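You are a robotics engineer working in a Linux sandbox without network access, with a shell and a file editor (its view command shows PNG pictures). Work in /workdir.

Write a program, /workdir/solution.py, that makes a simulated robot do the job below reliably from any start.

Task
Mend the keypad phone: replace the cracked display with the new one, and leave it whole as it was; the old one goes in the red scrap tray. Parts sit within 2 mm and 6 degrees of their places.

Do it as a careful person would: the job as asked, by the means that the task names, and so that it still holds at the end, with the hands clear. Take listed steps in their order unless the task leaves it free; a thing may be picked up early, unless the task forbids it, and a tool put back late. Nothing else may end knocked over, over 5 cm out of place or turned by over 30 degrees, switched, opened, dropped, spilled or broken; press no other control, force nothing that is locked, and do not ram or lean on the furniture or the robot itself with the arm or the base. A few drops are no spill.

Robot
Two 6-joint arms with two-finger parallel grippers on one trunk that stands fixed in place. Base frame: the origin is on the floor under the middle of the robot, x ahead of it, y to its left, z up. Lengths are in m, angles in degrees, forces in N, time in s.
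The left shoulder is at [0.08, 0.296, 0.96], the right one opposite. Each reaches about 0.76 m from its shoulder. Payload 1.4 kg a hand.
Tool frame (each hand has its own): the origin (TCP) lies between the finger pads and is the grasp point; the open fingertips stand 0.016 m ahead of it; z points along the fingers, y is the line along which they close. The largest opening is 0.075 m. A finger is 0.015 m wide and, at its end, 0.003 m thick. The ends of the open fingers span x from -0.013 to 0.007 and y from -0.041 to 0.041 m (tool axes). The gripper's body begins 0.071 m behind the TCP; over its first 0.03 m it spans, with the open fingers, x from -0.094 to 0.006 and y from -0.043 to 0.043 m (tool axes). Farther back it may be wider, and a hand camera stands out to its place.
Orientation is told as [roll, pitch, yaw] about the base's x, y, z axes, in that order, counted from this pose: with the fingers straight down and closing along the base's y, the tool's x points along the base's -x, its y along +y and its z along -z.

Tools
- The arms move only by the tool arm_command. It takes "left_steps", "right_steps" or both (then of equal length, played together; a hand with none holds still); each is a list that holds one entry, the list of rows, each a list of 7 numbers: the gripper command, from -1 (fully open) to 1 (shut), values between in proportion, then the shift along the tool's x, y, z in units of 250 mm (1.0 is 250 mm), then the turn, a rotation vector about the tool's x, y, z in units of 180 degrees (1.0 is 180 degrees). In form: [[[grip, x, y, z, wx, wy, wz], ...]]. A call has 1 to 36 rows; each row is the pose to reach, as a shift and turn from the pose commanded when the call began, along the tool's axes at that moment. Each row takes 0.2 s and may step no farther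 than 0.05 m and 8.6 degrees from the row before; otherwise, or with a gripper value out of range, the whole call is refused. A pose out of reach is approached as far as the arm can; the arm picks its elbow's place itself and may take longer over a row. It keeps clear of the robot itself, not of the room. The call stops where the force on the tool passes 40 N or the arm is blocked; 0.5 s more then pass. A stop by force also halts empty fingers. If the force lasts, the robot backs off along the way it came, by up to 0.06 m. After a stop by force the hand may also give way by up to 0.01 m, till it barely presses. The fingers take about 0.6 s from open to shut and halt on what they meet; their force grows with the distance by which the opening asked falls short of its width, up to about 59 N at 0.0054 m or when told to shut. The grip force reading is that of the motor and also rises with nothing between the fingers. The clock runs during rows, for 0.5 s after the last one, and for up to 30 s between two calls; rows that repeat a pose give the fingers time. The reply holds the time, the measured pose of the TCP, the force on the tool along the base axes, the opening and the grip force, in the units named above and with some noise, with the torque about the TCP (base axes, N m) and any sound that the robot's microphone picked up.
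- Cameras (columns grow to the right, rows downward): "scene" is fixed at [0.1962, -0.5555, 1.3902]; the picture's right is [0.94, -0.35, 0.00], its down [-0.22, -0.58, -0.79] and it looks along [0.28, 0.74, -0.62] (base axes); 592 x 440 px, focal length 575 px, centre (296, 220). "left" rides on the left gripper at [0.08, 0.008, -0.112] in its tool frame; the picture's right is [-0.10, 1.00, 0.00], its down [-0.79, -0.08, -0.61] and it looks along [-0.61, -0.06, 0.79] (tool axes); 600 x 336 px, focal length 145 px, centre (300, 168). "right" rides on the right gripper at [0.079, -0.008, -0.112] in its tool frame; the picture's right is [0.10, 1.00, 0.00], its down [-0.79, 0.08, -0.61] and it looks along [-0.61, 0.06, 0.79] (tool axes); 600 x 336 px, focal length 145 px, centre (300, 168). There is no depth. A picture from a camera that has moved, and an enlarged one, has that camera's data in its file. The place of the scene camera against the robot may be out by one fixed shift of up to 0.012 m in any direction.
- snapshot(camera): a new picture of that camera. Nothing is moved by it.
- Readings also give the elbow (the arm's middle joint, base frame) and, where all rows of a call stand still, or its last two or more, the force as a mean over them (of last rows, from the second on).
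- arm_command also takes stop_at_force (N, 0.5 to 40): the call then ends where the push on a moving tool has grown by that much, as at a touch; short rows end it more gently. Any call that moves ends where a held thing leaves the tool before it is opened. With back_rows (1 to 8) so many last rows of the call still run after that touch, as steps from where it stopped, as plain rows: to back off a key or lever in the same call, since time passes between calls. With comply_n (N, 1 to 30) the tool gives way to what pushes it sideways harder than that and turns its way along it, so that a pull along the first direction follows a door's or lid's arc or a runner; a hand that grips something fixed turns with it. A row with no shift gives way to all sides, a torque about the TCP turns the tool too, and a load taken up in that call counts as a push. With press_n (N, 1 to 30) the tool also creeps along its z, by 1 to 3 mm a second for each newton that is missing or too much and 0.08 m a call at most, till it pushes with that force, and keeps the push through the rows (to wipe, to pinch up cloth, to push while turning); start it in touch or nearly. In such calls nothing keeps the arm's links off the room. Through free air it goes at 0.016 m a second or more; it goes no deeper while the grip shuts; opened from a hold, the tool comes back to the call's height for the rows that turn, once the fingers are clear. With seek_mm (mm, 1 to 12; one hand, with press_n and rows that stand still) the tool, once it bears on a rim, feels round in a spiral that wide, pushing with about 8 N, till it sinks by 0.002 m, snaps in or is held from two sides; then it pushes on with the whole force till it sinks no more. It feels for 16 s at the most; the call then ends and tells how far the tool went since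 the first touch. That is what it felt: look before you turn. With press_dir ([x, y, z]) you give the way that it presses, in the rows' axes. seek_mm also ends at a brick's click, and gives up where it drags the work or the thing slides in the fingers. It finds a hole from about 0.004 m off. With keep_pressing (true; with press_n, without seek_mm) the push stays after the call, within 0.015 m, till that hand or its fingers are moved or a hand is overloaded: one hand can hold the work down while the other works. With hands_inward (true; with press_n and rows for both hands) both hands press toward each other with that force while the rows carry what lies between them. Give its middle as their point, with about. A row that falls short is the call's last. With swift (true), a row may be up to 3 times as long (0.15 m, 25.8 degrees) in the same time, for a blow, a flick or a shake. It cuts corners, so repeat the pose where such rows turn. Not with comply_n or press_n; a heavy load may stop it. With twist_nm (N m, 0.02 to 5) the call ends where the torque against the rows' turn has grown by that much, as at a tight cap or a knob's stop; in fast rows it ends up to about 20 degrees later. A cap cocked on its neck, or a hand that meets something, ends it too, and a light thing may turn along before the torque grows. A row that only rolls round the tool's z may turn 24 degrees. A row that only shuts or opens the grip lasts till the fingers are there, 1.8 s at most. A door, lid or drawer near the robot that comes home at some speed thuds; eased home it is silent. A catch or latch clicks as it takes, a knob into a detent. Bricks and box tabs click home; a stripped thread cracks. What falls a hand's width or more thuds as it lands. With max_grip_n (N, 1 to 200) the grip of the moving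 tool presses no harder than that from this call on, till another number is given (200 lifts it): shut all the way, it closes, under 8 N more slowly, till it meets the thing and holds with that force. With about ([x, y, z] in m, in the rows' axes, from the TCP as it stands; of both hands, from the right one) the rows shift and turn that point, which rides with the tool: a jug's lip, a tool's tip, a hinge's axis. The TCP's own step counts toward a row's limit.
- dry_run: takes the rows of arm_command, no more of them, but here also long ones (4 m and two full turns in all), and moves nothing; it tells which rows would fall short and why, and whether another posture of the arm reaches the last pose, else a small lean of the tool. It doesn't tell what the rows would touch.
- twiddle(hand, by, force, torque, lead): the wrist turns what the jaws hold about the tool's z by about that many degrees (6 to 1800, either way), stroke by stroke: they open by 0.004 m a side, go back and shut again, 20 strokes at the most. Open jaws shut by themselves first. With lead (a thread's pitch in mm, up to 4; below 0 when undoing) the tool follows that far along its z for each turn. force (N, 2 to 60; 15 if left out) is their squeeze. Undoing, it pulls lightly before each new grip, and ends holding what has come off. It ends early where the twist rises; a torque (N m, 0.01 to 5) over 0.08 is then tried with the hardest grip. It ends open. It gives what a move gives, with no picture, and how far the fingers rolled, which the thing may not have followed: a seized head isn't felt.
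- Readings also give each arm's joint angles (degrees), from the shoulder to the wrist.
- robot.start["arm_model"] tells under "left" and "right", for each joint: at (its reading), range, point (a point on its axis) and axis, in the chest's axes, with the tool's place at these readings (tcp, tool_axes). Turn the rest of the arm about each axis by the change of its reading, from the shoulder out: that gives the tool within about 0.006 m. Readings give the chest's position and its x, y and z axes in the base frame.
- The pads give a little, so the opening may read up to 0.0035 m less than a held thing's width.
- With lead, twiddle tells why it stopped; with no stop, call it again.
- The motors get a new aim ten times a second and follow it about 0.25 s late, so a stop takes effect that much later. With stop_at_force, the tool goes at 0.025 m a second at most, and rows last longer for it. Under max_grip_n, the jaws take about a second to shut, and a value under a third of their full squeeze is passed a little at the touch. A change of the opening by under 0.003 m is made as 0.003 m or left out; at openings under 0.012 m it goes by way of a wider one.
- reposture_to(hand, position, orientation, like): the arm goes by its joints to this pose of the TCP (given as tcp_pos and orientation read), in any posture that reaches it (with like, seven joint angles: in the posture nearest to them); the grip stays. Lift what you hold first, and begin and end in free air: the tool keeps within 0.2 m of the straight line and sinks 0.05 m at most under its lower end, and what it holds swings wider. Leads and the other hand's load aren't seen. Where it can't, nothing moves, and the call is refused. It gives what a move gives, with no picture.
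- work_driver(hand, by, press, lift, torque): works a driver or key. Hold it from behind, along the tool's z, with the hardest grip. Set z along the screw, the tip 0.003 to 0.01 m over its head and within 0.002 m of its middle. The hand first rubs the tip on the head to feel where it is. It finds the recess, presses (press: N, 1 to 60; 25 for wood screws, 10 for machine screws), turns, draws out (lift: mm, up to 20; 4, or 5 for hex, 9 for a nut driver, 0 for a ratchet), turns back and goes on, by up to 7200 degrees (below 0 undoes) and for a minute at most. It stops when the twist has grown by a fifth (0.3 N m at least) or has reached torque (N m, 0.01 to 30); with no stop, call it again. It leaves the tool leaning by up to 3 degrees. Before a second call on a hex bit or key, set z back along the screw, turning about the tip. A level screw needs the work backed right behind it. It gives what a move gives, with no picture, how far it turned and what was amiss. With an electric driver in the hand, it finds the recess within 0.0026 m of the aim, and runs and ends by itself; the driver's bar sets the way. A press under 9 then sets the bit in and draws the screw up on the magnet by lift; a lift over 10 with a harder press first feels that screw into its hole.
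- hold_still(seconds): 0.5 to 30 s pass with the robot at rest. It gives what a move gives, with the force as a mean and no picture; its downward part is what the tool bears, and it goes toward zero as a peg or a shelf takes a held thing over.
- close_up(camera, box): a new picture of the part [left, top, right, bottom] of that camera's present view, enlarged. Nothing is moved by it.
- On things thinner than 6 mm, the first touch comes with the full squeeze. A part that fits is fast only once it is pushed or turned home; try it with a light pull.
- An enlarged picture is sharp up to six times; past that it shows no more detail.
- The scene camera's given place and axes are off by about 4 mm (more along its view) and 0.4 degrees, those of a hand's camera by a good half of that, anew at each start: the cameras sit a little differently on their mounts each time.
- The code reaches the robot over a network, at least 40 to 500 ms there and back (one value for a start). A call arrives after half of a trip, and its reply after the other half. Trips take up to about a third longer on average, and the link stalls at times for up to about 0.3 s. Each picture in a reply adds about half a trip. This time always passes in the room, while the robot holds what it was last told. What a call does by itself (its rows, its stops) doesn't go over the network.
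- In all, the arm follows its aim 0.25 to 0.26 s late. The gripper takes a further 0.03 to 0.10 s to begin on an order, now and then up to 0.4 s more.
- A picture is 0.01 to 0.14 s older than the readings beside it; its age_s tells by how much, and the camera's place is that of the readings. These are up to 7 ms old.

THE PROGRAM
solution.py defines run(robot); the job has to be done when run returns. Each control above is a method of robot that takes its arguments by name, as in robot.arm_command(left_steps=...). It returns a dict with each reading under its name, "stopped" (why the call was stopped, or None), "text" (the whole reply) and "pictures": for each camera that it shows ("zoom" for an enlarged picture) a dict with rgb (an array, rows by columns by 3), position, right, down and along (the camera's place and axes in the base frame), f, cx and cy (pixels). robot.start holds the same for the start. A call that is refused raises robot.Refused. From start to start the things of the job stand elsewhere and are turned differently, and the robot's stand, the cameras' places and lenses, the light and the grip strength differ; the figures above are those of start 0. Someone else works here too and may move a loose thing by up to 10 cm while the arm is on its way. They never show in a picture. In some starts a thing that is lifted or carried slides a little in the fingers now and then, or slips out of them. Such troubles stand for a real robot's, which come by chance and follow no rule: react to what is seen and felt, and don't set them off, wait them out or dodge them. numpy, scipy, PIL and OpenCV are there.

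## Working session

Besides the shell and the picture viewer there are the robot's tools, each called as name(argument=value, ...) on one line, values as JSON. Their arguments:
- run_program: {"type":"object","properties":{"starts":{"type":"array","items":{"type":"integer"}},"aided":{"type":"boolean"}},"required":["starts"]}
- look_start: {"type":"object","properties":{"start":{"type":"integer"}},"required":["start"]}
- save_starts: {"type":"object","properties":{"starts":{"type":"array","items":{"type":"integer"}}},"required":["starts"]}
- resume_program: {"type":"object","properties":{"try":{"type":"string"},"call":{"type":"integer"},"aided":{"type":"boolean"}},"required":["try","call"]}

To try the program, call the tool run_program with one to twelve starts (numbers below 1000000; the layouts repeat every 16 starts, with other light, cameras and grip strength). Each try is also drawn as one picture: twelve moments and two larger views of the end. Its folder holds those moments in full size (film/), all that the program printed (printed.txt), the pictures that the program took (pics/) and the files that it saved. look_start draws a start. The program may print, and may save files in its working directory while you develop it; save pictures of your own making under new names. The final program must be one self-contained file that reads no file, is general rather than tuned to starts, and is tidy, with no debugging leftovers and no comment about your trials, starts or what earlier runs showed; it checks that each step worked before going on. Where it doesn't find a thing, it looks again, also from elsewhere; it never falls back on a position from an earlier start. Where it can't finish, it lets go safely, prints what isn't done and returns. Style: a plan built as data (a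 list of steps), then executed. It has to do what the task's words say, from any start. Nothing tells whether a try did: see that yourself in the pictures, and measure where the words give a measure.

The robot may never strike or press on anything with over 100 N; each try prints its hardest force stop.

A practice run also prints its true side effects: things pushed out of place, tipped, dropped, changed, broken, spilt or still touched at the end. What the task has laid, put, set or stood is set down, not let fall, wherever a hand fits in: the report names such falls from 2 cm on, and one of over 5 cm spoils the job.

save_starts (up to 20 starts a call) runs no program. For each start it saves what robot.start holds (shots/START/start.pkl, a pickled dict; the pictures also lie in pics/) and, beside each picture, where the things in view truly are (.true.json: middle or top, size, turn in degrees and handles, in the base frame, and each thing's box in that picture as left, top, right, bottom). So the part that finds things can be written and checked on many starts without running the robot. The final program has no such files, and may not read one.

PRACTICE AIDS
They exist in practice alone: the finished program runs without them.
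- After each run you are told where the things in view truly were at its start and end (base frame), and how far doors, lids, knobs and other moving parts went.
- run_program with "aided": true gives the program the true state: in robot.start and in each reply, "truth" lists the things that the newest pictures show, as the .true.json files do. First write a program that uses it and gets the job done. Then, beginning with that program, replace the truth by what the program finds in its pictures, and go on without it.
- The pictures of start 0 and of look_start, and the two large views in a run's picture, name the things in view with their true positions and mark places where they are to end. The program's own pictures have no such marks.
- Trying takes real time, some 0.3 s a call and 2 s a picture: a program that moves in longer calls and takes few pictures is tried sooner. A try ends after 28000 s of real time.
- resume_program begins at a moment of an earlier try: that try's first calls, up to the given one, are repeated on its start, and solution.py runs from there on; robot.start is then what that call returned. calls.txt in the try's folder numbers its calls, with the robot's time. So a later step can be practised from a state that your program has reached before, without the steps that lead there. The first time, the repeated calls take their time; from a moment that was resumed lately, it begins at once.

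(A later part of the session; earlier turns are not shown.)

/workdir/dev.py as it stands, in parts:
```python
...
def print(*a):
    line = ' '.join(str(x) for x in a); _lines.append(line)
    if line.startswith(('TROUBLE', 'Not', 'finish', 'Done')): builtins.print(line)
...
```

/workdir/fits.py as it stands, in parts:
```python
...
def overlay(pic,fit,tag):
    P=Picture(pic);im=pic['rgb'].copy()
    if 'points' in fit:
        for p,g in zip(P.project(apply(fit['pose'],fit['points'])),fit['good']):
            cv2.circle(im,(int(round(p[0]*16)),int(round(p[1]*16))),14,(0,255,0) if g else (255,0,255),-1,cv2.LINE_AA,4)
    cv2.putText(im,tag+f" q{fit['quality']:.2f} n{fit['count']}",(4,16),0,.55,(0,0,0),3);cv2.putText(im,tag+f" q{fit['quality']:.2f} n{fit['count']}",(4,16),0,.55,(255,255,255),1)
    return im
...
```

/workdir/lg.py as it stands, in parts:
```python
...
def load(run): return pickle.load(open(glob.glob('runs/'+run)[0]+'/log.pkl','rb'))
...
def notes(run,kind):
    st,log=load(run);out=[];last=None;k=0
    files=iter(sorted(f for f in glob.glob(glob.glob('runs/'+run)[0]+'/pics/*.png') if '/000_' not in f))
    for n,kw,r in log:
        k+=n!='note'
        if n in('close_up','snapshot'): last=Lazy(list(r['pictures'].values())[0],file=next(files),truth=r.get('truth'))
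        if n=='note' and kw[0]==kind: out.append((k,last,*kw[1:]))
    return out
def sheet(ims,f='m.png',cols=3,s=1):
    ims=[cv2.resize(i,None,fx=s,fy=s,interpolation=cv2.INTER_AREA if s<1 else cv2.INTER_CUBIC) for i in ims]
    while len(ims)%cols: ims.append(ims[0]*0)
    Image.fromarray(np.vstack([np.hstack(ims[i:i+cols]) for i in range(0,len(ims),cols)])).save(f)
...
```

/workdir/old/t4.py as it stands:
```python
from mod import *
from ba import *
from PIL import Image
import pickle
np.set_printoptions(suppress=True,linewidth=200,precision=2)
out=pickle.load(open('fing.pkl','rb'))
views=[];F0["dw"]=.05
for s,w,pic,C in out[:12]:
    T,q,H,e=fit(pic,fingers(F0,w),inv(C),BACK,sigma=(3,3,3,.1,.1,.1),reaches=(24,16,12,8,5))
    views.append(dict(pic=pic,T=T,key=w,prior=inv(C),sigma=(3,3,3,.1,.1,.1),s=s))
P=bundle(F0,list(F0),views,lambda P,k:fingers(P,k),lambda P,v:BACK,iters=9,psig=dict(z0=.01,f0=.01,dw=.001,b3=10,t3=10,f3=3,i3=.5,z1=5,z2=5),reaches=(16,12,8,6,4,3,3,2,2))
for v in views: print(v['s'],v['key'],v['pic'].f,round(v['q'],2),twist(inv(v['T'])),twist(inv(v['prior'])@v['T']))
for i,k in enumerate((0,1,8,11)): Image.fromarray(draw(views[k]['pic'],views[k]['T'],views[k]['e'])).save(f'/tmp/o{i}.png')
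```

```bash
cd /workdir; sed -n 330,570p src/d_job.py; cat dev.py; cat lg.py; cat t9.py; cat t4.py
```

```text
    def checked(self, stopped):
        if self.held is not None and self.arm.width < self.held.width - 4.5:
            thing, self.held = self.held, None
            raise Trouble('the %s slipped out of the fingers' % thing.name)
        if stopped:
            raise Trouble('the arm was stopped')

    def rest(self, arm):
        """Take an arm out of the way, to its own side."""
        if (arm.tool() @ TIPS)[2, 3] < CLEAR + 20:
            arm.move(raised(arm.tool(), 40))
        shoulder = arm.chain.points[0]
        arm.move(arm.base() @ hand_pose((270, shoulder[1] * 1.2, 930)))

    def use(self, arm):
        if arm is not self.arm:
            self.rest(self.arm)
            if not arm.calibrated:
                arm.state[12:16] = self.arm.state[12:16]
            self.arm = arm
            self.take_bearings()

    def see_on_phone(self, thing):
        """Measure how a part lies on the phone."""
        arm, guess, thing.pose = self.arm, thing.pose, thing.pose.copy()
        picture = self.watch_seat(thing)
        fit = Fit(picture, thing.solids, arm.view() @ guess, self.scene(thing), (2, 2, 2, 2, 2, 2))
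        self.robot.note('fit', 'on phone ' + thing.name, fit, arm.view() @ guess, self.state())  #dev
        print('   on phone', F(gap(thing.seat, inv(arm.view()) @ fit.pose)), round(fit.quality, 2))  #dev
        if fit.quality > .6:
            thing.pose = inv(arm.view()) @ fit.pose
        return fit.quality > .6

    def locate(self, thing):
        """Check that a thing is still where it was last seen."""
        if thing.seated:
            self.watch_seat(thing)
        elif not (self.see_on_phone(thing) if thing.pose[2, 3] > 20
                  else self.see_loose(thing, thing.pose, 8, 5)):
            self.search(thing, thing.pose[:3, 3], 130)
            raise Trouble('the %s was not where it had been' % thing.name)

    def pick(self, thing, tool):
        """Grip a part and lift it."""
        arm = self.arm
        self.travel(raised(thing.pose @ tool, 45), thing.opening)
        self.locate(thing)
        self.checked(arm.move(raised(thing.pose @ tool, 14), 10))
        self.locate(thing)
        for attempt in range(6):
            self.checked(arm.move(thing.pose @ tool, 3))
            arm.relax()
            self.locate(thing)
            miss = gap(thing.pose @ tool @ TIPS, arm.tool() @ TIPS)
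            print('     at', F(miss), round(self.quality, 2))  #dev
            if np.abs(miss[:2]).max() < 2 and abs(miss[2]) < .8 and np.abs(miss[3:]).max() < 2:
                break
        arm.grip(0, rows=7, max_grip_n=thing.squeeze)
        if not -3.5 < arm.width - thing.width < 1.2:
            arm.grip(thing.opening)
            raise Trouble('the fingers missed the %s' % thing.name)
        seated = thing.seated
        miss = gap(thing.pose @ tool, arm.tool())
        self.held, self.grasp = thing, inv(tool) @ frame(-(inv(thing.pose)[:3, :3] @ miss[:3]) * [1, 0, 1])
        print('   grip', F(arm.width), F(miss))  #dev
        aim, height, arm.sounds = arm.aim, arm.tool()[2, 3], ''
        forces = []  #dev
        for lift in range(6, 85, 5):
            self.checked(arm.send([raised(aim, lift)] * 2))
            forces.append(arm.force[2])  #dev
            if arm.tool()[2, 3] > height + 4:
                break
        print('   pull', F(min(forces)), lift, arm.sounds)  #dev
        self.travel(raised(thing.pose @ tool, CLEAR - thing.pose[2, 3]))
        self.inspect_held()
        if seated:
            self.watch_seat(self.things['body'])
            if self.quality < .7: print('   BODY?', round(self.quality, 2))  #dev

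    def inspect_held(self):
        """A close look at the held thing alone."""
        before = self.grasp  #dev
        picture = self.arm.look(apply(self.arm.tool() @ self.grasp, self.held.corners), (3, 6))
        seen = self.see_held(picture)
        print('   held', F(twist(inv(before) @ self.grasp)), round(self.hquality, 2))  #dev
        return seen

    def let_go(self):
        arm, thing = self.arm, self.held
        arm.relax()
        thing.pose, self.held = arm.tool() @ self.grasp, None
        arm.grip(thing.opening)
        self.checked(arm.move(raised(arm.tool(), 25), 6))

    def set_down(self, place):
        """Lower the held thing till it bears on what is under it, and let it go."""
        arm, thing = self.arm, self.held
        self.travel(raised(place @ inv(self.grasp), CLEAR - place[2, 3]))
        self.inspect_held()
        goal = place @ inv(self.grasp)
        self.checked(arm.move(raised(goal, 12), 10))
        self.checked(arm.move(raised(goal, -2), 3))
        for _ in range(6):
            height = arm.tool()[2, 3]
            self.checked(arm.send([raised(arm.aim, -2), raised(arm.aim, -4)]))
            if height - arm.tool()[2, 3] < 1:
                break
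        print('   down', _, F(gap(goal, arm.tool())), F(arm.force))  #dev
        self.let_go()
        thing.pose = flat(*thing.pose[:2, 3], place[2, 3], heading(thing.pose))
        if not self.see_loose(thing, thing.pose, 8, 5):
            raise Trouble('the %s did not stay where it was put' % thing.name)

    def insert(self):
        """Put the held part into its seat."""
        arm, thing = self.arm, self.held
        self.travel(raised(thing.seat @ inv(self.grasp), CLEAR - thing.seat[2, 3] + 3))
        self.watch_seat(thing)
        for feel in (False, False, True, False, True):
            self.checked(arm.move(raised(thing.seat @ inv(self.grasp), thing.rim + 9), 6))
            self.watch_seat(thing)
            for _ in range(5):
                self.checked(arm.move(raised(thing.seat @ inv(self.grasp), thing.rim + 2), 3))
                self.watch_seat(thing)
                miss = gap(thing.seat, thing.pose)
                print('     hover', F(miss), round(self.quality, 2), round(self.hquality, 2))  #dev
                if np.abs(miss[:2]).max() < .9 and np.abs(miss[3:]).max() < 1:
                    break
            before, t0 = self.grasp, self.robot.last['clock']  #dev
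            force = 25 if thing.snaps else 5
            snapped = (feel and arm.press(force, seek_mm=3)) or arm.press(force)
            self.checked(None)
            self.watch_seat(thing)
            miss = gap(thing.seat, thing.pose)
            print('   pressed', F(miss), arm.sounds, 'slip', F(twist(inv(before) @ self.grasp)), F(self.robot.last['clock'] - t0))  #dev
            if snapped or (not thing.snaps and np.abs(miss[:3]).max() < 1.2):
                break
        self.let_go()
        thing.pose = thing.seat if snapped else thing.pose
        seen = self.see_on_phone(thing)
        miss = np.abs(gap(thing.seat, thing.pose))
        if not (seen and miss[:3].max() < (2 if snapped else 1.2) and miss[3:].max() < 3):
            raise Trouble('the %s did not go home' % thing.name)
        thing.pose = thing.seat

    def bring(self, thing, goal):
        """Get a part into a hand that can take it to a pose, by way of the table if need be."""
        if self.held is thing:
            if self.strain(self.arm, goal @ inv(self.grasp)) < 20:
                return
            self.set_down(self.keep_spot(thing, thing.pose, goal))
        if self.best_grasp(thing, thing.pose, goal)[0] > 20:
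            spot = self.keep_spot(thing, thing.pose, goal)
            self.bring(thing, spot)
            self.set_down(spot)
        cost, arm, tool = self.best_grasp(thing, thing.pose, goal)
        print('  carry', thing.name, arm.side, F(twist(tool @ DOWN)[3:]), F(cost))  #dev
        self.use(arm)
        self.pick(thing, tool)

    def recover(self):
        """Get the hand up and away from whatever went wrong."""
        arm = self.arm
        arm.settle()
        if self.held is None and arm.opening == 0:
            arm.grip(min(WIDE_OPEN, arm.width + 15))
        self.travel(raised(arm.tool(), 15))

    # ---- the steps of the plan

    def survey(self):
        self.rest(self.arms[1])
        self.find_jig()
        self.take_bearings()
        self.arms[1].state[12:16] = self.arm.state[12:16]
        self.search(self.things['board'], np.array([-170, -40]), 150)
        self.search(self.things['new display'], self.things['board'].pose[:3, 3], 100)
        self.search(self.things['tray'], np.array([280, 0]), 150)
        self.map_table()
        for name in ('cover', 'bottom guard', 'keypad', 'top guard', 'retainer'):
            self.keep_spot(self.things[name], self.things[name].seat)

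    def take_off(self, name):
        self.bring(self.things[name], self.spots[name])
        self.set_down(self.spots[name])

    def scrap(self, name):
        tray = self.things['tray']
        self.bring(self.things[name], raised(tray.pose, 4))
        self.travel(raised(tray.pose, CLEAR) @ inv(self.grasp))
        self.locate(tray)
        self.set_down(raised(tray.pose, 4))
        self.spots.pop(name, None)

    def put_on(self, name):
        self.bring(self.things[name], self.things[name].seat)
        self.insert()
        self.spots.pop(name, None)

    def finish(self):
        self.rest(self.arm)


PLAN = [
    ('survey',),
    ('take_off', 'top guard'),
    ('take_off', 'bottom guard'),
    ('take_off', 'cover'),
    ('take_off', 'keypad'),
    ('take_off', 'retainer'),
    ('scrap', 'cracked display'),
    ('put_on', 'new display'),
    ('put_on', 'retainer'),
    ('put_on', 'keypad'),
    ('put_on', 'cover'),
    ('put_on', 'top guard'),
    ('put_on', 'bottom guard'),
    ('finish',),
]


def run(robot):
    robot = Log(robot)  #dev
    bench = Bench(robot)
    try:
        for action, *names in PLAN:
            for attempt in range(4):
                print(action, *names, robot.n, robot.last['clock'], round(time.process_time()))  #dev
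                try:
                    if attempt:
                        bench.recover()
                    getattr(bench, action)(*names)
                    break
                except (Trouble, robot.Refused) as trouble:
                    print('TROUBLE', robot.n, trouble)
            else:
                return
    finally:
        robot.save()  #dev
import pickle, time
np.set_printoptions(suppress=True, linewidth=200, precision=2)
class Log:
    def __init__(s, robot): s.r = robot; s.start = robot.start; s.log = []; s.Refused = robot.Refused; s.last = robot.start; s.n = 0
    def __getattr__(s, n):
        f = getattr(s.r, n)
        def g(**kw):
            r = f(**kw); s.log.append((n, kw, r)); s.n += 1
            if 'clock' in r: s.last = r
            return r
        return g
    def note(s, *x): s.log.append(('note', tuple(dict(vars(v)) if isinstance(v, Fit) else copy.deepcopy(v) for v in x), None))
    def save(s): pickle.dump((s.start, s.log), open('log.pkl', 'wb'))
def F(v): return ' '.join(f'{x:5.1f}' for x in np.atleast_1d(v))

import builtins
_lines = []
def print(*a):
    line = ' '.join(str(x) for x in a); _lines.append(line)
    if line.startswith(('TROUBLE', 'Not', 'finish', 'Done')): builtins.print(line)
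def _save(s):
    open('dev.txt', 'w').write('\n'.join(_lines) + '\n')
    for n, kw, r in s.log:
        for p in (r or {}).get('pictures', {}).values():
            if isinstance(p.get('rgb'), np.ndarray): p.pop('rgb')
    pickle.dump((s.start, s.log), open('log.pkl', 'wb'))
Log.save = _save
import pickle,sys,glob,numpy as np,cv2
from PIL import Image
np.set_printoptions(suppress=True,linewidth=200,precision=2)
def load(run): return pickle.load(open(glob.glob('runs/'+run)[0]+'/log.pkl','rb'))
class Lazy(dict):
    def __missing__(s,k): return np.array(Image.open(s['file']).convert('RGB'))
def notes(run,kind):
    st,log=load(run);out=[];last=None;k=0
    files=iter(sorted(f for f in glob.glob(glob.glob('runs/'+run)[0]+'/pics/*.png') if '/000_' not in f))
    for n,kw,r in log:
        k+=n!='note'
        if n in('close_up','snapshot'): last=Lazy(list(r['pictures'].values())[0],file=next(files),truth=r.get('truth'))
        if n=='note' and kw[0]==kind: out.append((k,last,*kw[1:]))
    return out
def sheet(ims,f='m.png',cols=3,s=1):
    ims=[cv2.resize(i,None,fx=s,fy=s,interpolation=cv2.INTER_AREA if s<1 else cv2.INTER_CUBIC) for i in ims]
    while len(ims)%cols: ims.append(ims[0]*0)
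    Image.fromarray(np.vstack([np.hstack(ims[i:i+cols]) for i in range(0,len(ims),cols)])).save(f)
if __name__=='__main__':
    st,log=load(sys.argv[1]);a,b=int(sys.argv[2]),int(sys.argv[3]);i=0
    for n,kw,r in log:
        if n=='note': continue
        i+=1
        if a<=i<=b and 'clock' in r:
            s='left' if 'left_steps' in kw or kw.get('hand')=='left' else 'right'
            print(i,n[:4],s[0],len(kw.get(s+'_steps',[[]])[0]),*[f'{k}={v}' for k,v in kw.items() if k.endswith(('_n','mm','force'))],'|',r[s+'_tcp_pos'],r[s+'_orientation'],r[s+'_force'],r[s+'_grip_width'],r.get('heard',''),(r['stopped'] or '')[:80])
from solution import *
from lg import *
T=make_things()
def scene(S,*without):
    v=S['view'];sc=[(TABLE,v),(finger_model(S['width']),inv(S['eye']))]
    for n,p in S['poses'].items():
        if p is not None and n not in without: sc.append((T[n].solids,inv(S['eye'])@S['grasp'] if n==S['held'] else v@p))
    return sc
if __name__=='__main__':
  t=T['keypad']
  for run in('028_start40','028_start35','028_start45','028_start37'):
    prev=None
    for n in notes(run,'fit'):
        S=n[5] if len(n)>5 else None
        if n[2]=='held keypad' and prev!='keypad':
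            for sy in(1,.98,.97,.96):
                f=Fit(Picture(n[1]),[x.moved(np.diag([1,sy,1,1])) for x in t.solids],n[4],scene(S,'keypad'),(2,2,2,2,2,2))
                print(run,n[0],F(S['width']),sy,F(twist(inv(n[4])@f.pose)),round(f.quality,2),f.count)
        if S and n[2]!='jig' or S and not S['held']: prev=S['held']
from t9 import *
order=['top guard','bottom guard','cover','keypad','retainer','cracked display']
R={}
for run in sys.argv[1:]:
  for n in notes(run,'fit'):
    if n[2]!='jig' or n[3]['quality']<.7: continue
    S=n[5]
    if S['held'] or S['poses']['tray'] is None or 'cracked display' not in S['seated']: continue
    name=[o for o in order if o in S['seated']][0];t=T[name];P=Picture(n[1])
    ref=['jig','body'] if name not in order[:2] else ['jig','body','cover','keypad']
    S['view']=n[3]['pose']
    j=Fit(P,[s.moved(T[r].seat) for r in ref for s in T[r].solids],S['view'],scene(S,*ref),(3,3,3,2,2,2))
    view=S['view']=j.pose
    if inv(view)[2,3]>180: continue
    f=Fit(P,t.solids,view@t.seat,scene(S,name),(2,2,2,2,2,2))
    R.setdefault((name,run[-2:],int(np.sign(inv(view)[0,3]-t.seat[0,3]))),[]).append(np.r_[gap(t.seat,inv(view)@f.pose),f.quality*10,j.quality*10])
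for k in sorted(R): print(k,len(R[k]),F(np.median(R[k],0)))
```

```bash
cd /workdir; sed -i 's/^from lg import \*$/from lg import *\nfrom builtins import print/' t9.py; sed -i 's/^from t9 import \*$/from t9 import *\nfrom builtins import print/' t4.py; timeout 500 python3 t9.py; timeout 500 python3 t4.py 028_start35 028_start40 028_start37 028_start45
```

```text
028_start40 124  33.0 1   1.4  -0.2  -1.6  -0.1  -1.4  -0.2 0.72 427
028_start40 124  33.0 0.98   0.0  -0.1   0.3  -0.3  -0.0  -0.3 0.72 439
028_start40 124  33.0 0.97  -0.6  -0.1   1.1  -0.3   0.6  -0.3 0.74 448
028_start40 124  33.0 0.96  -1.5  -0.1   2.3  -0.4   1.4  -0.3 0.75 444
028_start40 337  32.6 1   1.7  -0.2  -2.2  -0.1  -1.5  -0.1 0.82 472
028_start40 337  32.6 0.98   0.2  -0.1  -0.2  -0.1  -0.0  -0.2 0.75 448
028_start40 337  32.6 0.97  -0.1  -0.0   0.2   0.2   0.3   0.0 0.77 475
028_start40 337  32.6 0.96  -1.3   0.0   1.7   0.2   1.3  -0.0 0.75 465
028_start35 131  32.6 1   1.2  -0.2  -1.6   0.1  -1.4   0.0 0.85 464
028_start35 131  32.6 0.98  -0.1  -0.2   0.3  -0.2  -0.1  -0.1 0.8 447
028_start35 131  32.6 0.97  -0.8  -0.1   1.2  -0.3   0.6  -0.1 0.82 468
028_start35 131  32.6 0.96  -1.6  -0.0   2.3  -0.3   1.4  -0.2 0.82 471
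028_start35 313  32.6 1   1.5  -0.3  -2.0  -0.3  -1.6   0.1 0.82 477
028_start35 313  32.6 0.98   0.2  -0.2  -0.2  -0.5  -0.2   0.1 0.78 465
028_start35 313  32.6 0.97  -0.0  -0.1   0.1  -0.4  -0.0   0.1 0.78 476
028_start35 313  32.6 0.96  -1.1  -0.1   1.2  -0.9   3.5  -0.1 0.73 444
028_start45 175  33.0 1  -1.9  -0.2  -2.0   0.1   1.4   0.0 0.8 450
028_start45 175  33.0 0.98  -0.3  -0.0   0.1  -0.1   0.1   0.1 0.76 437
028_start45 175  33.0 0.97   0.5   0.0   1.2  -0.3  -0.6   0.2 0.76 437
028_start45 175  33.0 0.96   1.4   0.1   2.3  -0.4  -1.3   0.3 0.77 446
028_start37 139  32.8 1  -1.4  -0.1  -1.3   0.3   1.6  -0.1 0.81 469
028_start37 139  32.8 0.98  -0.1  -0.0   0.5   0.2   0.2  -0.0 0.76 467
028_start37 139  32.8 0.97   0.7  -0.0   1.6   0.0  -0.5   0.0 0.78 476
028_start37 139  32.8 0.96   1.5   0.0   2.7  -0.1  -1.2   0.1 0.8 488
028_start37 470  32.8 1  -1.6  -0.1  -2.1  -0.1   1.3  -0.1 0.82 498
028_start37 470  32.8 0.98  -0.2  -0.1  -0.1  -0.2  -0.2  -0.0 0.79 492
028_start37 470  32.8 0.97   0.4  -0.1   0.7  -0.4  -0.7   0.0 0.81 505
028_start37 470  32.8 0.96   1.4   0.0   2.1  -0.4  -1.7   0.1 0.77 482
028_start37 551  32.8 1  -0.9  -0.3  -2.7  -1.2  -0.5  -0.5 0.81 462
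028_start37 551  32.8 0.98   0.8  -0.2  -0.6  -1.3  -1.7  -0.4 0.75 446
028_start37 551  32.8 0.97   1.7  -0.1   0.5  -1.4  -2.3  -0.4 0.78 459
028_start37 551  32.8 0.96   2.5  -0.1   1.5  -1.5  -2.8  -0.3 0.77 463
('bottom guard', '35', 1) 2   0.0   0.0   0.1  -0.1   0.1   0.1   9.8   9.5
('bottom guard', '37', 1) 3   0.2   0.0   0.1  -0.1   0.1  -0.0  10.0   9.6
('bottom guard', '40', -1) 2  -0.2   0.0   0.4  -0.1   0.7  -0.0   9.9   9.6
('bottom guard', '45', 1) 4   0.2   0.1   0.2  -0.2  -0.0  -0.0  10.0   9.6
('cover', '35', -1) 3   0.2   0.1  -0.0  -0.2   0.3   0.0   9.7   9.6
('cover', '37', 1) 6   0.1   0.0   0.1  -0.1  -0.4   0.0   8.8   9.8
('cover', '40', -1) 4   0.2   0.0  -0.1  -0.0   0.3   0.0   9.7   9.5
('cover', '45', 1) 6   0.1   0.0   0.1   0.1  -0.4   0.0   8.8   9.8
('cracked display', '35', 1) 3  -0.5   0.0  -0.5   0.1  -0.1  -0.1   9.8   8.0
('cracked display', '37', 1) 13  -0.2   0.0  -0.0   0.0  -0.1  -0.0   9.8   8.7
('cracked display', '40', -1) 9   0.1   0.0  -0.1  -0.1  -0.0  -0.0   9.8   8.4
('cracked display', '45', 1) 2  -0.2  -0.0  -0.1   0.0   0.0  -0.0   9.8   8.7
('keypad', '35', -1) 2  -0.0  -0.0   0.0  -0.2  -0.4  -0.0   8.4   9.0
('keypad', '37', 1) 6   0.2   0.0   0.4   0.4   0.4  -0.1   8.1   7.9
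('keypad', '40', -1) 3  -0.2   0.0   0.4   0.0  -0.3   0.1   8.1   8.7
('keypad', '45', 1) 2   0.1  -0.0   0.1   0.0   0.5  -0.0   8.8   8.1
('retainer', '35', -1) 2  -0.8   0.1   1.2  -0.2   0.1  -0.1   9.6   8.4
('retainer', '37', 1) 4   1.0  -0.0   1.0   0.0   0.0  -0.1   5.8   8.3
('retainer', '40', -1) 3  -0.8   0.1   1.2  -0.3   0.2  -0.1   9.4   8.2
('retainer', '45', 1) 2   0.9  -0.0   1.3  -0.1  -0.1   0.0   9.6   8.5
('top guard', '35', -1) 5  -0.4  -0.0   0.3  -0.1   0.4   0.0   9.9   9.2
('top guard', '37', -1) 2  -0.2  -0.0   0.3  -0.0   0.1   0.0   9.2   9.7
('top guard', '40', -1) 4  -0.3   0.0   0.3  -0.1   0.3   0.1   9.9   9.2
('top guard', '45', -1) 2   0.1  -0.2  -0.0   0.0  -0.0   0.0   8.9   9.7
```

```bash
cd /workdir; cat runs/028_start40/dev.txt | cut -c1-130
```

```text
survey 0 0.0 0
     sighting 0.65 [446.  91.] -90
     sighting 0.4 [701. -68.] 0
     sighting 0.36 [551.  13.] 90
  eye  79.8   5.7 -108.0 -28.4 -31.4  91.7 0.86
     sighting 0.68 [-102. -106.] 20
     sighting 0.4 [-134. -116.] 20
     sighting 0.37 [-70. -96.] 20
  found board -101.5 -106.6   0.0   0.0   0.0  15.8 0.92
     sighting 0.87 [-101. -104.] -90
     sighting 0.75 [-117. -110.] 0
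     sighting 0.75 [-101. -120.] 0
  found new display -102.2 -106.5  13.0   0.0   0.0  19.7 0.93
     sighting 0.84 [306.  26.] 0
     sighting 0.55 [348.  30.] 10
     sighting 0.47 [264.  22.] 10
  found tray 306.1  25.9   0.0   0.0   0.0   0.3 0.92
  spot cover left  30.0 -100.0   4.2
  spot bottom guard left 130.0 -70.0   4.2
  spot keypad left -120.0   0.0   5.8
  spot top guard left -180.0   0.0   5.1
  spot retainer left -240.0   0.0   8.6
take_off top guard 22 28.0 10
  carry top guard left   0.0   0.0   0.0   0.0
     at  -0.2   0.0   1.2  -0.3   0.1   0.3 0.93
     at   0.1   0.7   0.8  -0.1  -0.0   0.1 0.93
     at   0.3   0.8   0.8  -0.1  -0.1   0.1 0.92
   grip  57.3   1.0   1.2   3.1  -0.2  -0.2   0.1
   pull  -3.7 16 pop
   held   0.6   0.2  -0.3   0.0   1.5  -0.0 0.88
   held   0.2   0.1  -0.5   0.0   0.7  -0.0 0.87
   down 0  -0.5  -0.7  -2.6  -0.2   0.0   0.2   0.6   0.5   5.3
take_off bottom guard 52 64.7 12
  carry bottom guard left   0.0 -10.0   0.0   6.2
     at  -1.5  -0.1   0.2   0.0   0.5  -0.1 0.96
   grip  57.6  -0.9   0.0   0.8  -0.0   0.4  -0.1
   pull  -6.6 21 pop
   held  -0.1  -0.0   0.0  -0.1   1.5   0.1 0.84
    held not seen 0.0
   held  -0.6   0.1   0.4   0.0   0.5   0.0 0.87
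   down 0   0.6  -0.2   0.7  -0.1   0.2  -0.2  -2.2   1.7   5.7
take_off cover 77 97.0 15
  carry cover left   0.0   0.0   0.0   0.0
     at   1.4   0.5   2.5   0.1  -0.5   0.1 0.92
     at   1.2   0.5   1.4   0.1  -0.4   0.2 0.93
     at   0.1  -0.4   0.5  -0.1  -0.1   0.1 0.92
   grip  51.2   0.2   0.1   0.6  -0.0  -0.1   0.0
   pull  -6.4 21 pop
   held   0.1  -0.1   0.0  -0.0   0.3  -0.1 0.95
   held  -0.2  -0.0   0.2  -0.0  -0.0  -0.0 0.93
   down 0   0.3  -0.4  -1.4  -0.1   0.0   0.1  -0.9  -0.1   5.0
take_off keypad 108 133.2 18
  carry keypad left   0.0   0.0   0.0   3.3
     at   1.3  -0.4   1.0  -0.1   0.1   0.3 0.83
     at   1.4  -0.0   0.7   0.0  -0.0   0.3 0.81
   grip  33.0   1.7   0.4   1.2   0.1  -0.0   0.3
   pull  -1.2 11 
   held   1.4  -0.2  -1.6   0.0  -1.4  -0.1 0.72
   held  -0.0  -0.0  -0.2  -0.1   0.6  -0.0 0.82
   down 1   0.5  -0.3  -2.0   0.3   0.3   0.3  -2.3   0.7   5.8
take_off retainer 136 167.3 20
  carry retainer left   0.0   0.0   0.0   0.0
     at  -0.0   0.4   1.2  -0.2   0.3  -0.2 0.83
     at   0.4   0.7  -0.3   0.2   0.1   0.1 0.83
   grip  38.7   0.5   0.4  -0.1   0.1   0.0   0.1
   pull  -3.8 16 pop
   held  -0.8  -0.0   1.2  -0.1  -0.0  -0.1 0.97
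   held  -0.0  -0.0  -0.2  -0.1  -0.2   0.0 0.99
   down 0   0.0   0.1  -0.5   0.1   0.1  -0.1  -0.6  -0.3   4.2
scrap cracked display 163 198.8 21
  spot cracked display left 140.0 -160.0   9.9
  carry cracked display left   0.0   0.0   0.0   0.0
     at   0.1  -0.5  -0.3  -0.3   0.2   0.1 0.85
TROUBLE 173 the fingers missed the cracked display
scrap cracked display 173 215.0 24
  spot cracked display left 140.0 -160.0   9.9
  carry cracked display left   0.0   0.0   0.0   0.0
     at  -0.2  -0.2   2.0  -0.1   0.1   0.2 0.87
     at  -0.7  -0.8   0.2  -0.2   0.2   0.1 0.87
TROUBLE 187 the fingers missed the cracked display
scrap cracked display 187 233.0 26
  spot cracked display left 140.0 -160.0   9.9
  carry cracked display left   0.0   0.0   0.0   0.0
     at   0.8   0.6   0.8   0.0  -0.1  -0.1 0.85
     at   0.9   1.0   0.9   0.2  -0.1   0.1 0.86
     at   0.8   0.9   0.8   0.1  -0.1   0.1 0.87
   grip  32.0   0.7   0.4   0.5   0.0  -0.1   0.1
   pull  -1.8 16 
   held  -0.4  -0.1   0.1  -0.0   0.4  -0.1 0.96
   held   0.0  -0.0   0.0  -0.0   0.3  -0.0 1.0
   down 0   0.8  -0.5   0.9   0.0   0.0  -0.1  -2.2   1.2   5.0
  carry cracked display right   0.0   0.0 180.0   3.0
  eye  79.5  -8.5 -108.3 -30.5 -27.6  81.1 0.87
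     at   0.5   0.4  -0.2  -0.2  -0.0   0.0 1.0
   grip  32.3  -0.6   1.3  -0.2   0.0   0.2  -0.0
   pull  -2.2 11 
   held  -0.5   0.0   0.2   0.1  -0.4   0.2 1.0
   held   0.1   0.0   0.1   0.0   0.0   0.0 0.99
   down 0   0.4  -1.7   0.1  -0.4  -0.2  -0.1  -1.8   1.1   4.5
put_on new display 247 319.5 31
  carry new display left   0.0   0.0   0.0   3.0
     at  -0.1  -0.7  -0.2  -0.1   0.0   0.2 1.0
   grip  32.3  -0.2  -0.7  -0.2  -0.1   0.0   0.1
   pull  -1.3 11 
   held  -0.2  -0.1   0.1  -0.0   0.3   0.2 1.0
     hover   0.1   0.2   4.5   0.1  -0.3   0.2 0.87 1.0
   pressed   0.1   0.1   1.0  -0.0  -0.2   0.2  slip   0.0  -0.0  -0.0   0.0  -0.0   0.0   2.4
   on phone   0.2   0.1  -0.0  -0.0   0.1   0.3 0.95
put_on retainer 276 362.0 33
  carry retainer left   0.0   0.0   0.0   0.0
     at   0.1  -1.6  -0.9  -0.3   0.0   0.2 1.0
     at   0.3   2.7   1.6   0.4  -0.0   0.2 1.0
     at   0.2  -0.0   0.1   0.0  -0.0   0.0 1.0
   grip  38.7   0.2   0.2   0.5   0.1  -0.0   0.1
   pull  -1.9 16 
   held  -0.1  -0.0   0.4  -0.1   0.3   0.0 0.99
     hover   0.7   1.1   5.4   0.0  -0.2  -0.0 0.86 1.0
     hover  -0.7  -0.5   5.8  -0.3   0.4  -0.0 0.87 0.87
   pressed   0.8   2.0   2.7   0.5  -0.1  -0.1  slip  -0.1   0.0   0.1  -0.0   0.0  -0.0   2.5
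     hover  -0.6   0.1   8.0  -0.0   0.4  -0.1 0.85 0.97
   pressed  -1.0   0.1   2.5  -0.1   0.4  -0.1  slip  -0.0   0.0   0.1  -0.0  -0.1  -0.0   2.4
     hover   0.3   0.8   8.1   0.0   0.1   0.1 0.85 0.94
    stopped: stopped in row 3 (left hand): it sank and bears again, or is held from two sides; the commanded pose is now th
   pressed  -1.1   0.1   1.5   0.3   0.4   0.5 snap slip  -0.0  -0.0   0.3  -0.0  -0.6   0.1  15.6
   on phone  -0.8   0.1   1.3  -0.1   0.2   0.4 0.95
put_on keypad 324 423.4 36
  carry keypad left   0.0   0.0   0.0   3.3
     at  -1.6  -0.2  -0.1  -0.1   0.1   0.1 0.85
   grip  32.6  -1.5   0.1   0.0  -0.0   0.0   0.2
   pull  -1.9 16 
   held   1.7  -0.2  -2.1   0.0  -1.4  -0.1 0.81
     hover   0.1   0.0   5.2  -0.2  -0.1  -0.1 0.89 0.83
   pressed   0.6   0.4  -1.1  -0.2  -0.3  -0.1  slip   0.0  -0.0  -0.0   0.0  -0.1  -0.0   2.5
   on phone  -0.1   0.3  -0.1   0.3  -0.4   0.1 0.85
put_on cover 350 453.6 39
  carry cover left   0.0   0.0   0.0   0.0
     at  -1.4  -0.4   0.0  -0.3   0.2  -0.0 0.92
   grip  51.2  -1.2  -0.2  -0.0  -0.2   0.2  -0.0
   pull  -1.7 16 
   held  -0.1  -0.1  -0.1   0.0  -0.2  -0.0 0.92
     hover   0.3  -0.5   7.6  -0.0  -0.1  -0.1 0.9 0.94
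   pressed  -0.4  -0.3   1.5  -0.0   0.1  -0.1  slip  -0.3   0.0   0.1   0.0   0.1  -0.0   2.6
     hover  -0.3  -0.7   5.7  -0.2   0.2  -0.1 0.91 0.95
   pressed  -0.1  -0.1   1.2  -0.2   0.3  -0.0  slip  -0.1  -0.0   0.1   0.0   0.1   0.0   2.7
     hover   0.5   0.5   5.0  -0.2  -0.1   0.1 0.92 0.92
   pressed   0.5   1.9   4.1   1.3  -0.1   0.2  slip   0.0  -0.0   0.1  -0.0  -0.6  -0.0  21.2
     hover  -0.0   0.6   7.0   0.1   0.1   0.2 0.93 0.9
   pressed  -0.4   1.0   4.2   0.1   0.1   0.3  slip  -0.2  -0.0   0.1  -0.0  -0.1  -0.0   2.5
     hover   0.1  -0.1   6.4  -0.1   0.1   0.0 0.93 0.88
    stopped: stopped in row 3 (left hand): it sank and bears again, or is held from two sides; the commanded pose is now th
   pressed  -0.3  -0.1   0.2  -0.1   0.3  -0.1 snap slip  -0.2  -0.0   1.1  -0.0  -0.9   0.1  11.2
   on phone   0.2  -0.1  -0.1   0.1   0.2  -0.1 1.0
put_on top guard 406 537.0 46
  carry top guard left   0.0   0.0   0.0   0.0
     at  -1.0  -0.0   0.7  -0.2   0.0   0.1 0.92
   grip  57.6  -0.8   1.1   1.6   0.0  -0.0   0.1
   pull  -2.1 16 
   held   0.4   0.1  -1.0   0.0   2.3  -0.0 0.83
     hover   0.2   0.5  14.5   0.2  -0.4  -0.0 0.97 0.96
   pressed  -0.2   0.2   1.2   0.1  -0.6   0.0  slip   0.0  -0.0   0.2  -0.0  -0.4   0.0   2.6
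     hover  -0.2   0.8  13.6  -0.1   0.2   0.0 0.97 0.95
   pressed  -0.3   0.5   1.2  -0.2  -0.1   0.0  slip  -0.0  -0.0   0.2  -0.0  -0.3   0.0   2.6
     hover   0.6  -0.7  12.7  -0.1  -0.1   0.0 0.96 0.91
    stopped: stopped in row 3 (left hand): it sank and bears again, or is held from two sides; the commanded pose is now th
   pressed  -0.0   0.1  -0.1   0.0   0.1   0.1 snap slip   0.0  -0.0  -0.0   0.0  -0.1  -0.0   6.4
   on phone  -0.2   0.0   0.2   0.0  -0.2  -0.0 0.98
put_on bottom guard 446 584.6 50
  carry bottom guard left   0.0 -10.0   0.0   6.3
     at   0.6   1.0   2.1   0.1   0.1   0.1 0.98
     at   0.1  -0.3  -0.3   0.0  -0.1   0.1 0.92
   grip  57.6   0.5   0.1   0.0   0.1  -0.1   0.1
   pull  -1.8 16 
   held   0.2  -0.1  -0.1  -0.0   1.7  -0.0 0.87
     hover  -0.6  -0.7  12.2  -0.0  -0.2  -0.1 0.94 0.8
   pressed  -0.1  -0.1   1.7   0.1  -0.8  -0.1  slip   0.0  -0.0   0.2   0.0  -0.6  -0.0   3.0
     hover  -0.2  -0.6  11.8   0.1  -0.1   0.1 0.94 0.89
   pressed  -0.5  -0.3   0.9  -0.0  -0.3   0.3 snap slip   0.0  -0.0   0.1  -0.0  -0.1   0.0   3.0
   on phone  -0.2  -0.1   0.3  -0.0   0.7  -0.0 0.98
finish 482 626.1 57
```

View /workdir/all_scene.png

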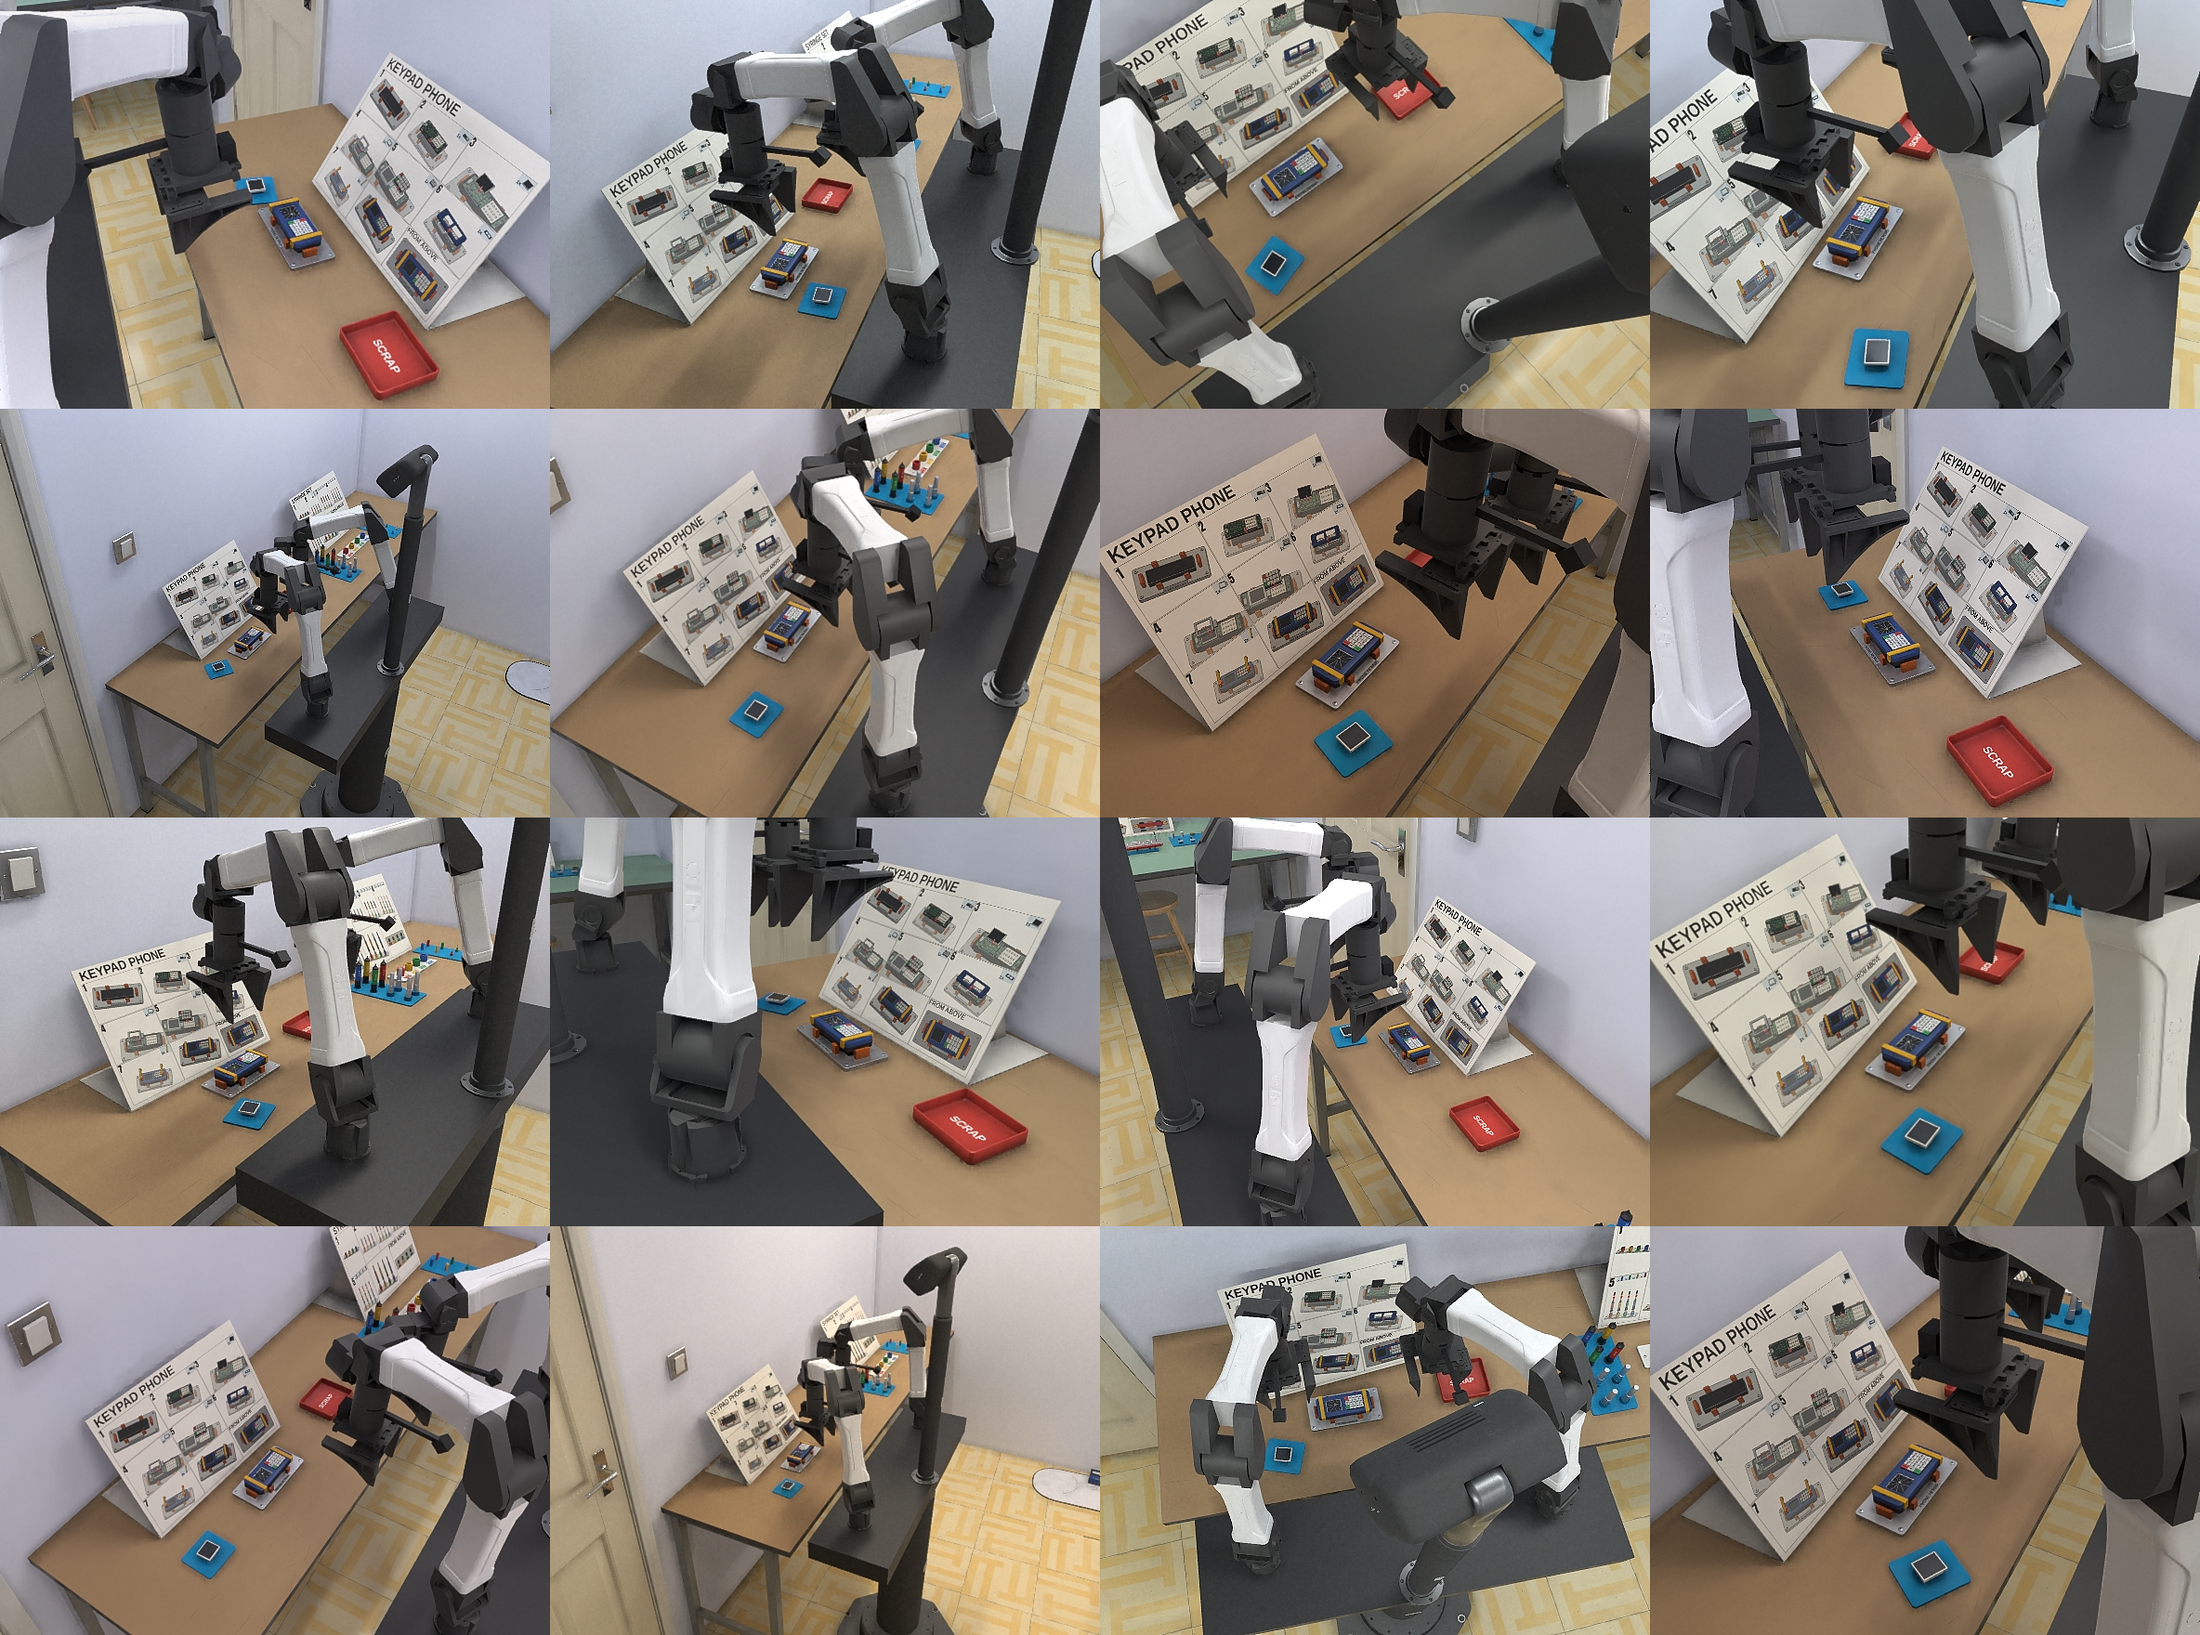

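```bash
cd /workdir; cat t7.py; python3 - <<'E'
import json,glob
for s in range(16):
    f=sorted(glob.glob(f'shots/{s}/pics/*scene*.true.json'))[0]
    d=json.load(open(f))
    if s==0: print(json.dumps(d)[:2500])
E
```

```text
from lg import *
ims=[]
for run in sys.argv[1:]:
    n=notes(run,'map')[0];ims+= [n[1]['rgb'],cv2.resize(np.dstack([n[2][::-1]*255]*3).astype(np.uint8),(600,336),interpolation=0)]
sheet(ims,'m.png',2,1)
{"time_s": 0.0, "things": [{"name": "new display", "centre": [0.478, 0.289, 0.755], "size": [0.038, 0.033, 0.005], "yaw": -99.0, "tilt": 0, "foot_top_z": [0.753, 0.758], "box": [265, 192, 286, 207]}, {"name": "keypad", "centre": [0.5, 0.11, 0.775], "size": [0.046, 0.038, 0.009], "yaw": -90.0, "tilt": 0, "foot_top_z": [0.77, 0.78], "box": [309, 235, 338, 255]}, {"name": "keypad phone body", "centre": [0.5, 0.135, 0.766], "size": [0.13, 0.052, 0.012], "yaw": -90.0, "tilt": 0, "foot_top_z": [0.76, 0.773], "box": [292, 228, 346, 271]}, {"name": "blue front cover", "centre": [0.5, 0.135, 0.774], "size": [0.13, 0.052, 0.009], "yaw": -90.0, "tilt": 0, "foot_top_z": [0.769, 0.778], "box": [291, 212, 346, 267]}, {"name": "yellow guard", "centre": [0.5, 0.188, 0.773], "size": [0.009, 0.058, 0.014], "yaw": -90.0, "tilt": 0, "foot_top_z": [0.766, 0.78], "box": [290, 212, 322, 229]}, {"name": "yellow guard", "centre": [0.5, 0.082, 0.773], "size": [0.009, 0.058, 0.014], "yaw": -90.0, "tilt": 0, "foot_top_z": [0.766, 0.78], "box": [312, 249, 347, 267]}, {"name": "cracked display", "centre": [0.5, 0.159, 0.771], "size": [0.038, 0.033, 0.005], "yaw": -90.0, "tilt": 0, "foot_top_z": [0.769, 0.774], "box": [301, 222, 323, 236]}, {"name": "red scrap tray inside", "top": [0.52, -0.165, 0.744], "size": [0.11, 0.09], "yaw": -90.0}, {"name": "display rest board", "centre":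 [0.478, 0.289, 0.746], "size": [0.09, 0.08, 0.013], "yaw": -103.0, "tilt": 0, "foot_top_z": [0.74, 0.753], "box": [253, 190, 299, 221]}, {"name": "red scrap tray", "centre": [0.52, -0.165, 0.751], "size": [0.12, 0.1, 0.022], "yaw": -90.0, "tilt": 0, "foot_top_z": [0.74, 0.762], "box": [365, 334, 473, 431]}]}
```

```bash
cd /workdir; grep -n -B4 -A6 TROUBLE runs/028_start35/dev.txt | cut -c1-120 | head -50; echo; grep -n -B6 -A8 "did not stay" runs/028_start45/dev.txt | cut -c1-120; cat fits.py
```

```text
76-     sighting 0.85 [302.  23.] 0
77-     sighting 0.54 [260.  19.] 10
78-     sighting 0.52 [344.  19.] -10
79-  found tray 301.7  20.7   0.0   0.0   0.0  -0.0 0.85
80:TROUBLE 194 the tray was not where it had been
81-scrap cracked display 194 284.6 24
82-   held   0.2   0.0   0.5  -0.0   0.2   0.1 0.57
83-   down 0  -0.1  -1.0   1.1  -0.3  -0.0   0.2  -1.3  -1.1   7.2
84-put_on new display 207 306.3 25
85-  carry new display left   0.0   0.0   0.0   3.0
86-     at  -0.5  -1.1  -1.3  -0.2   0.2  -0.1 1.0

35-   grip  57.4   0.7   0.4  -0.3  -0.1  -0.1  -0.1
36-   pull  -2.1 11 pop
37-   held  -0.2   0.2  -1.0  -0.0  -1.6  -0.0 0.9
38-   held  -0.0   0.1   0.0   0.0   0.3   0.0 0.64
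39-   down 0  -0.4   0.0  -1.6   0.0   0.0   0.1  -0.6  -1.0   4.3
40-    not seen bottom guard 0.6 95   0.8   0.4   0.2  -0.1   0.0   0.1
41:TROUBLE 78 the bottom guard did not stay where it was put
42-take_off bottom guard 78 112.5 15
43-  carry bottom guard right   0.0   0.0   0.0   0.0
44-     at  -0.1   1.2   1.0   0.2  -0.0  -0.2 0.96
45-     at  -0.6   0.5  -0.8  -0.1   0.0  -0.1 0.88
46-     at  -0.2   0.9  -1.1   0.2  -0.0  -0.0 0.97
47-     at  -0.2   1.4   0.9   0.1  -0.0  -0.0 0.89
48-     at  -0.3   1.3   1.7  -0.2  -0.1  -0.1 0.94
49-     at  -0.1   1.0   1.3  -0.2  -0.1  -0.2 0.92
# python3 fits.py RUN pattern [from to] : overlay of logged fits
from solution import *
from lg import *
import re
def overlay(pic,fit,tag):
    P=Picture(pic);im=pic['rgb'].copy()
    if 'points' in fit:
        for p,g in zip(P.project(apply(fit['pose'],fit['points'])),fit['good']):
            cv2.circle(im,(int(round(p[0]*16)),int(round(p[1]*16))),14,(0,255,0) if g else (255,0,255),-1,cv2.LINE_AA,4)
    cv2.putText(im,tag+f" q{fit['quality']:.2f} n{fit['count']}",(4,16),0,.55,(0,0,0),3);cv2.putText(im,tag+f" q{fit['quality']:.2f} n{fit['count']}",(4,16),0,.55,(255,255,255),1)
    return im
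if __name__=='__main__':
    a,b=(int(sys.argv[3]),int(sys.argv[4])) if len(sys.argv)>4 else (0,1e9)
    N=[n for n in notes(sys.argv[1],'fit') if re.search(sys.argv[2],n[2]) and a<=n[0]<=b]
    if len(N)>12: N=[N[int(i)] for i in np.linspace(0,len(N)-1,12)]
    sheet([overlay(n[1],n[3],f'{n[0]} {n[2]}') for n in N],'m.png',3 if len(N)>4 else 2,1 if len(N)>4 else 1.5)
```

```bash
cd /workdir; python3 - <<'E'
from fits import *
from builtins import print
A=[n for n in notes('028_start35','fit') if 183<=n[0]<=200 and n[2]!='jig']
B=[n for n in notes('028_start45','fit') if 60<=n[0]<=80 and n[2]!='jig']
N=(A+B)
print([(n[0],n[2]) for n in N])
sheet([overlay(n[1],n[3],f'{n[0]} {n[2]}') for n in N[:9]],'m.png',3,1)
E
```

```text
[(187, 'held cracked display'), (188, 'held cracked display'), (190, 'loose tray'), (194, 'loose tray'), (198, 'loose tray'), (200, 'held cracked display'), (68, 'held bottom guard'), (69, 'held bottom guard'), (71, 'held bottom guard'), (78, 'loose bottom guard')]
```

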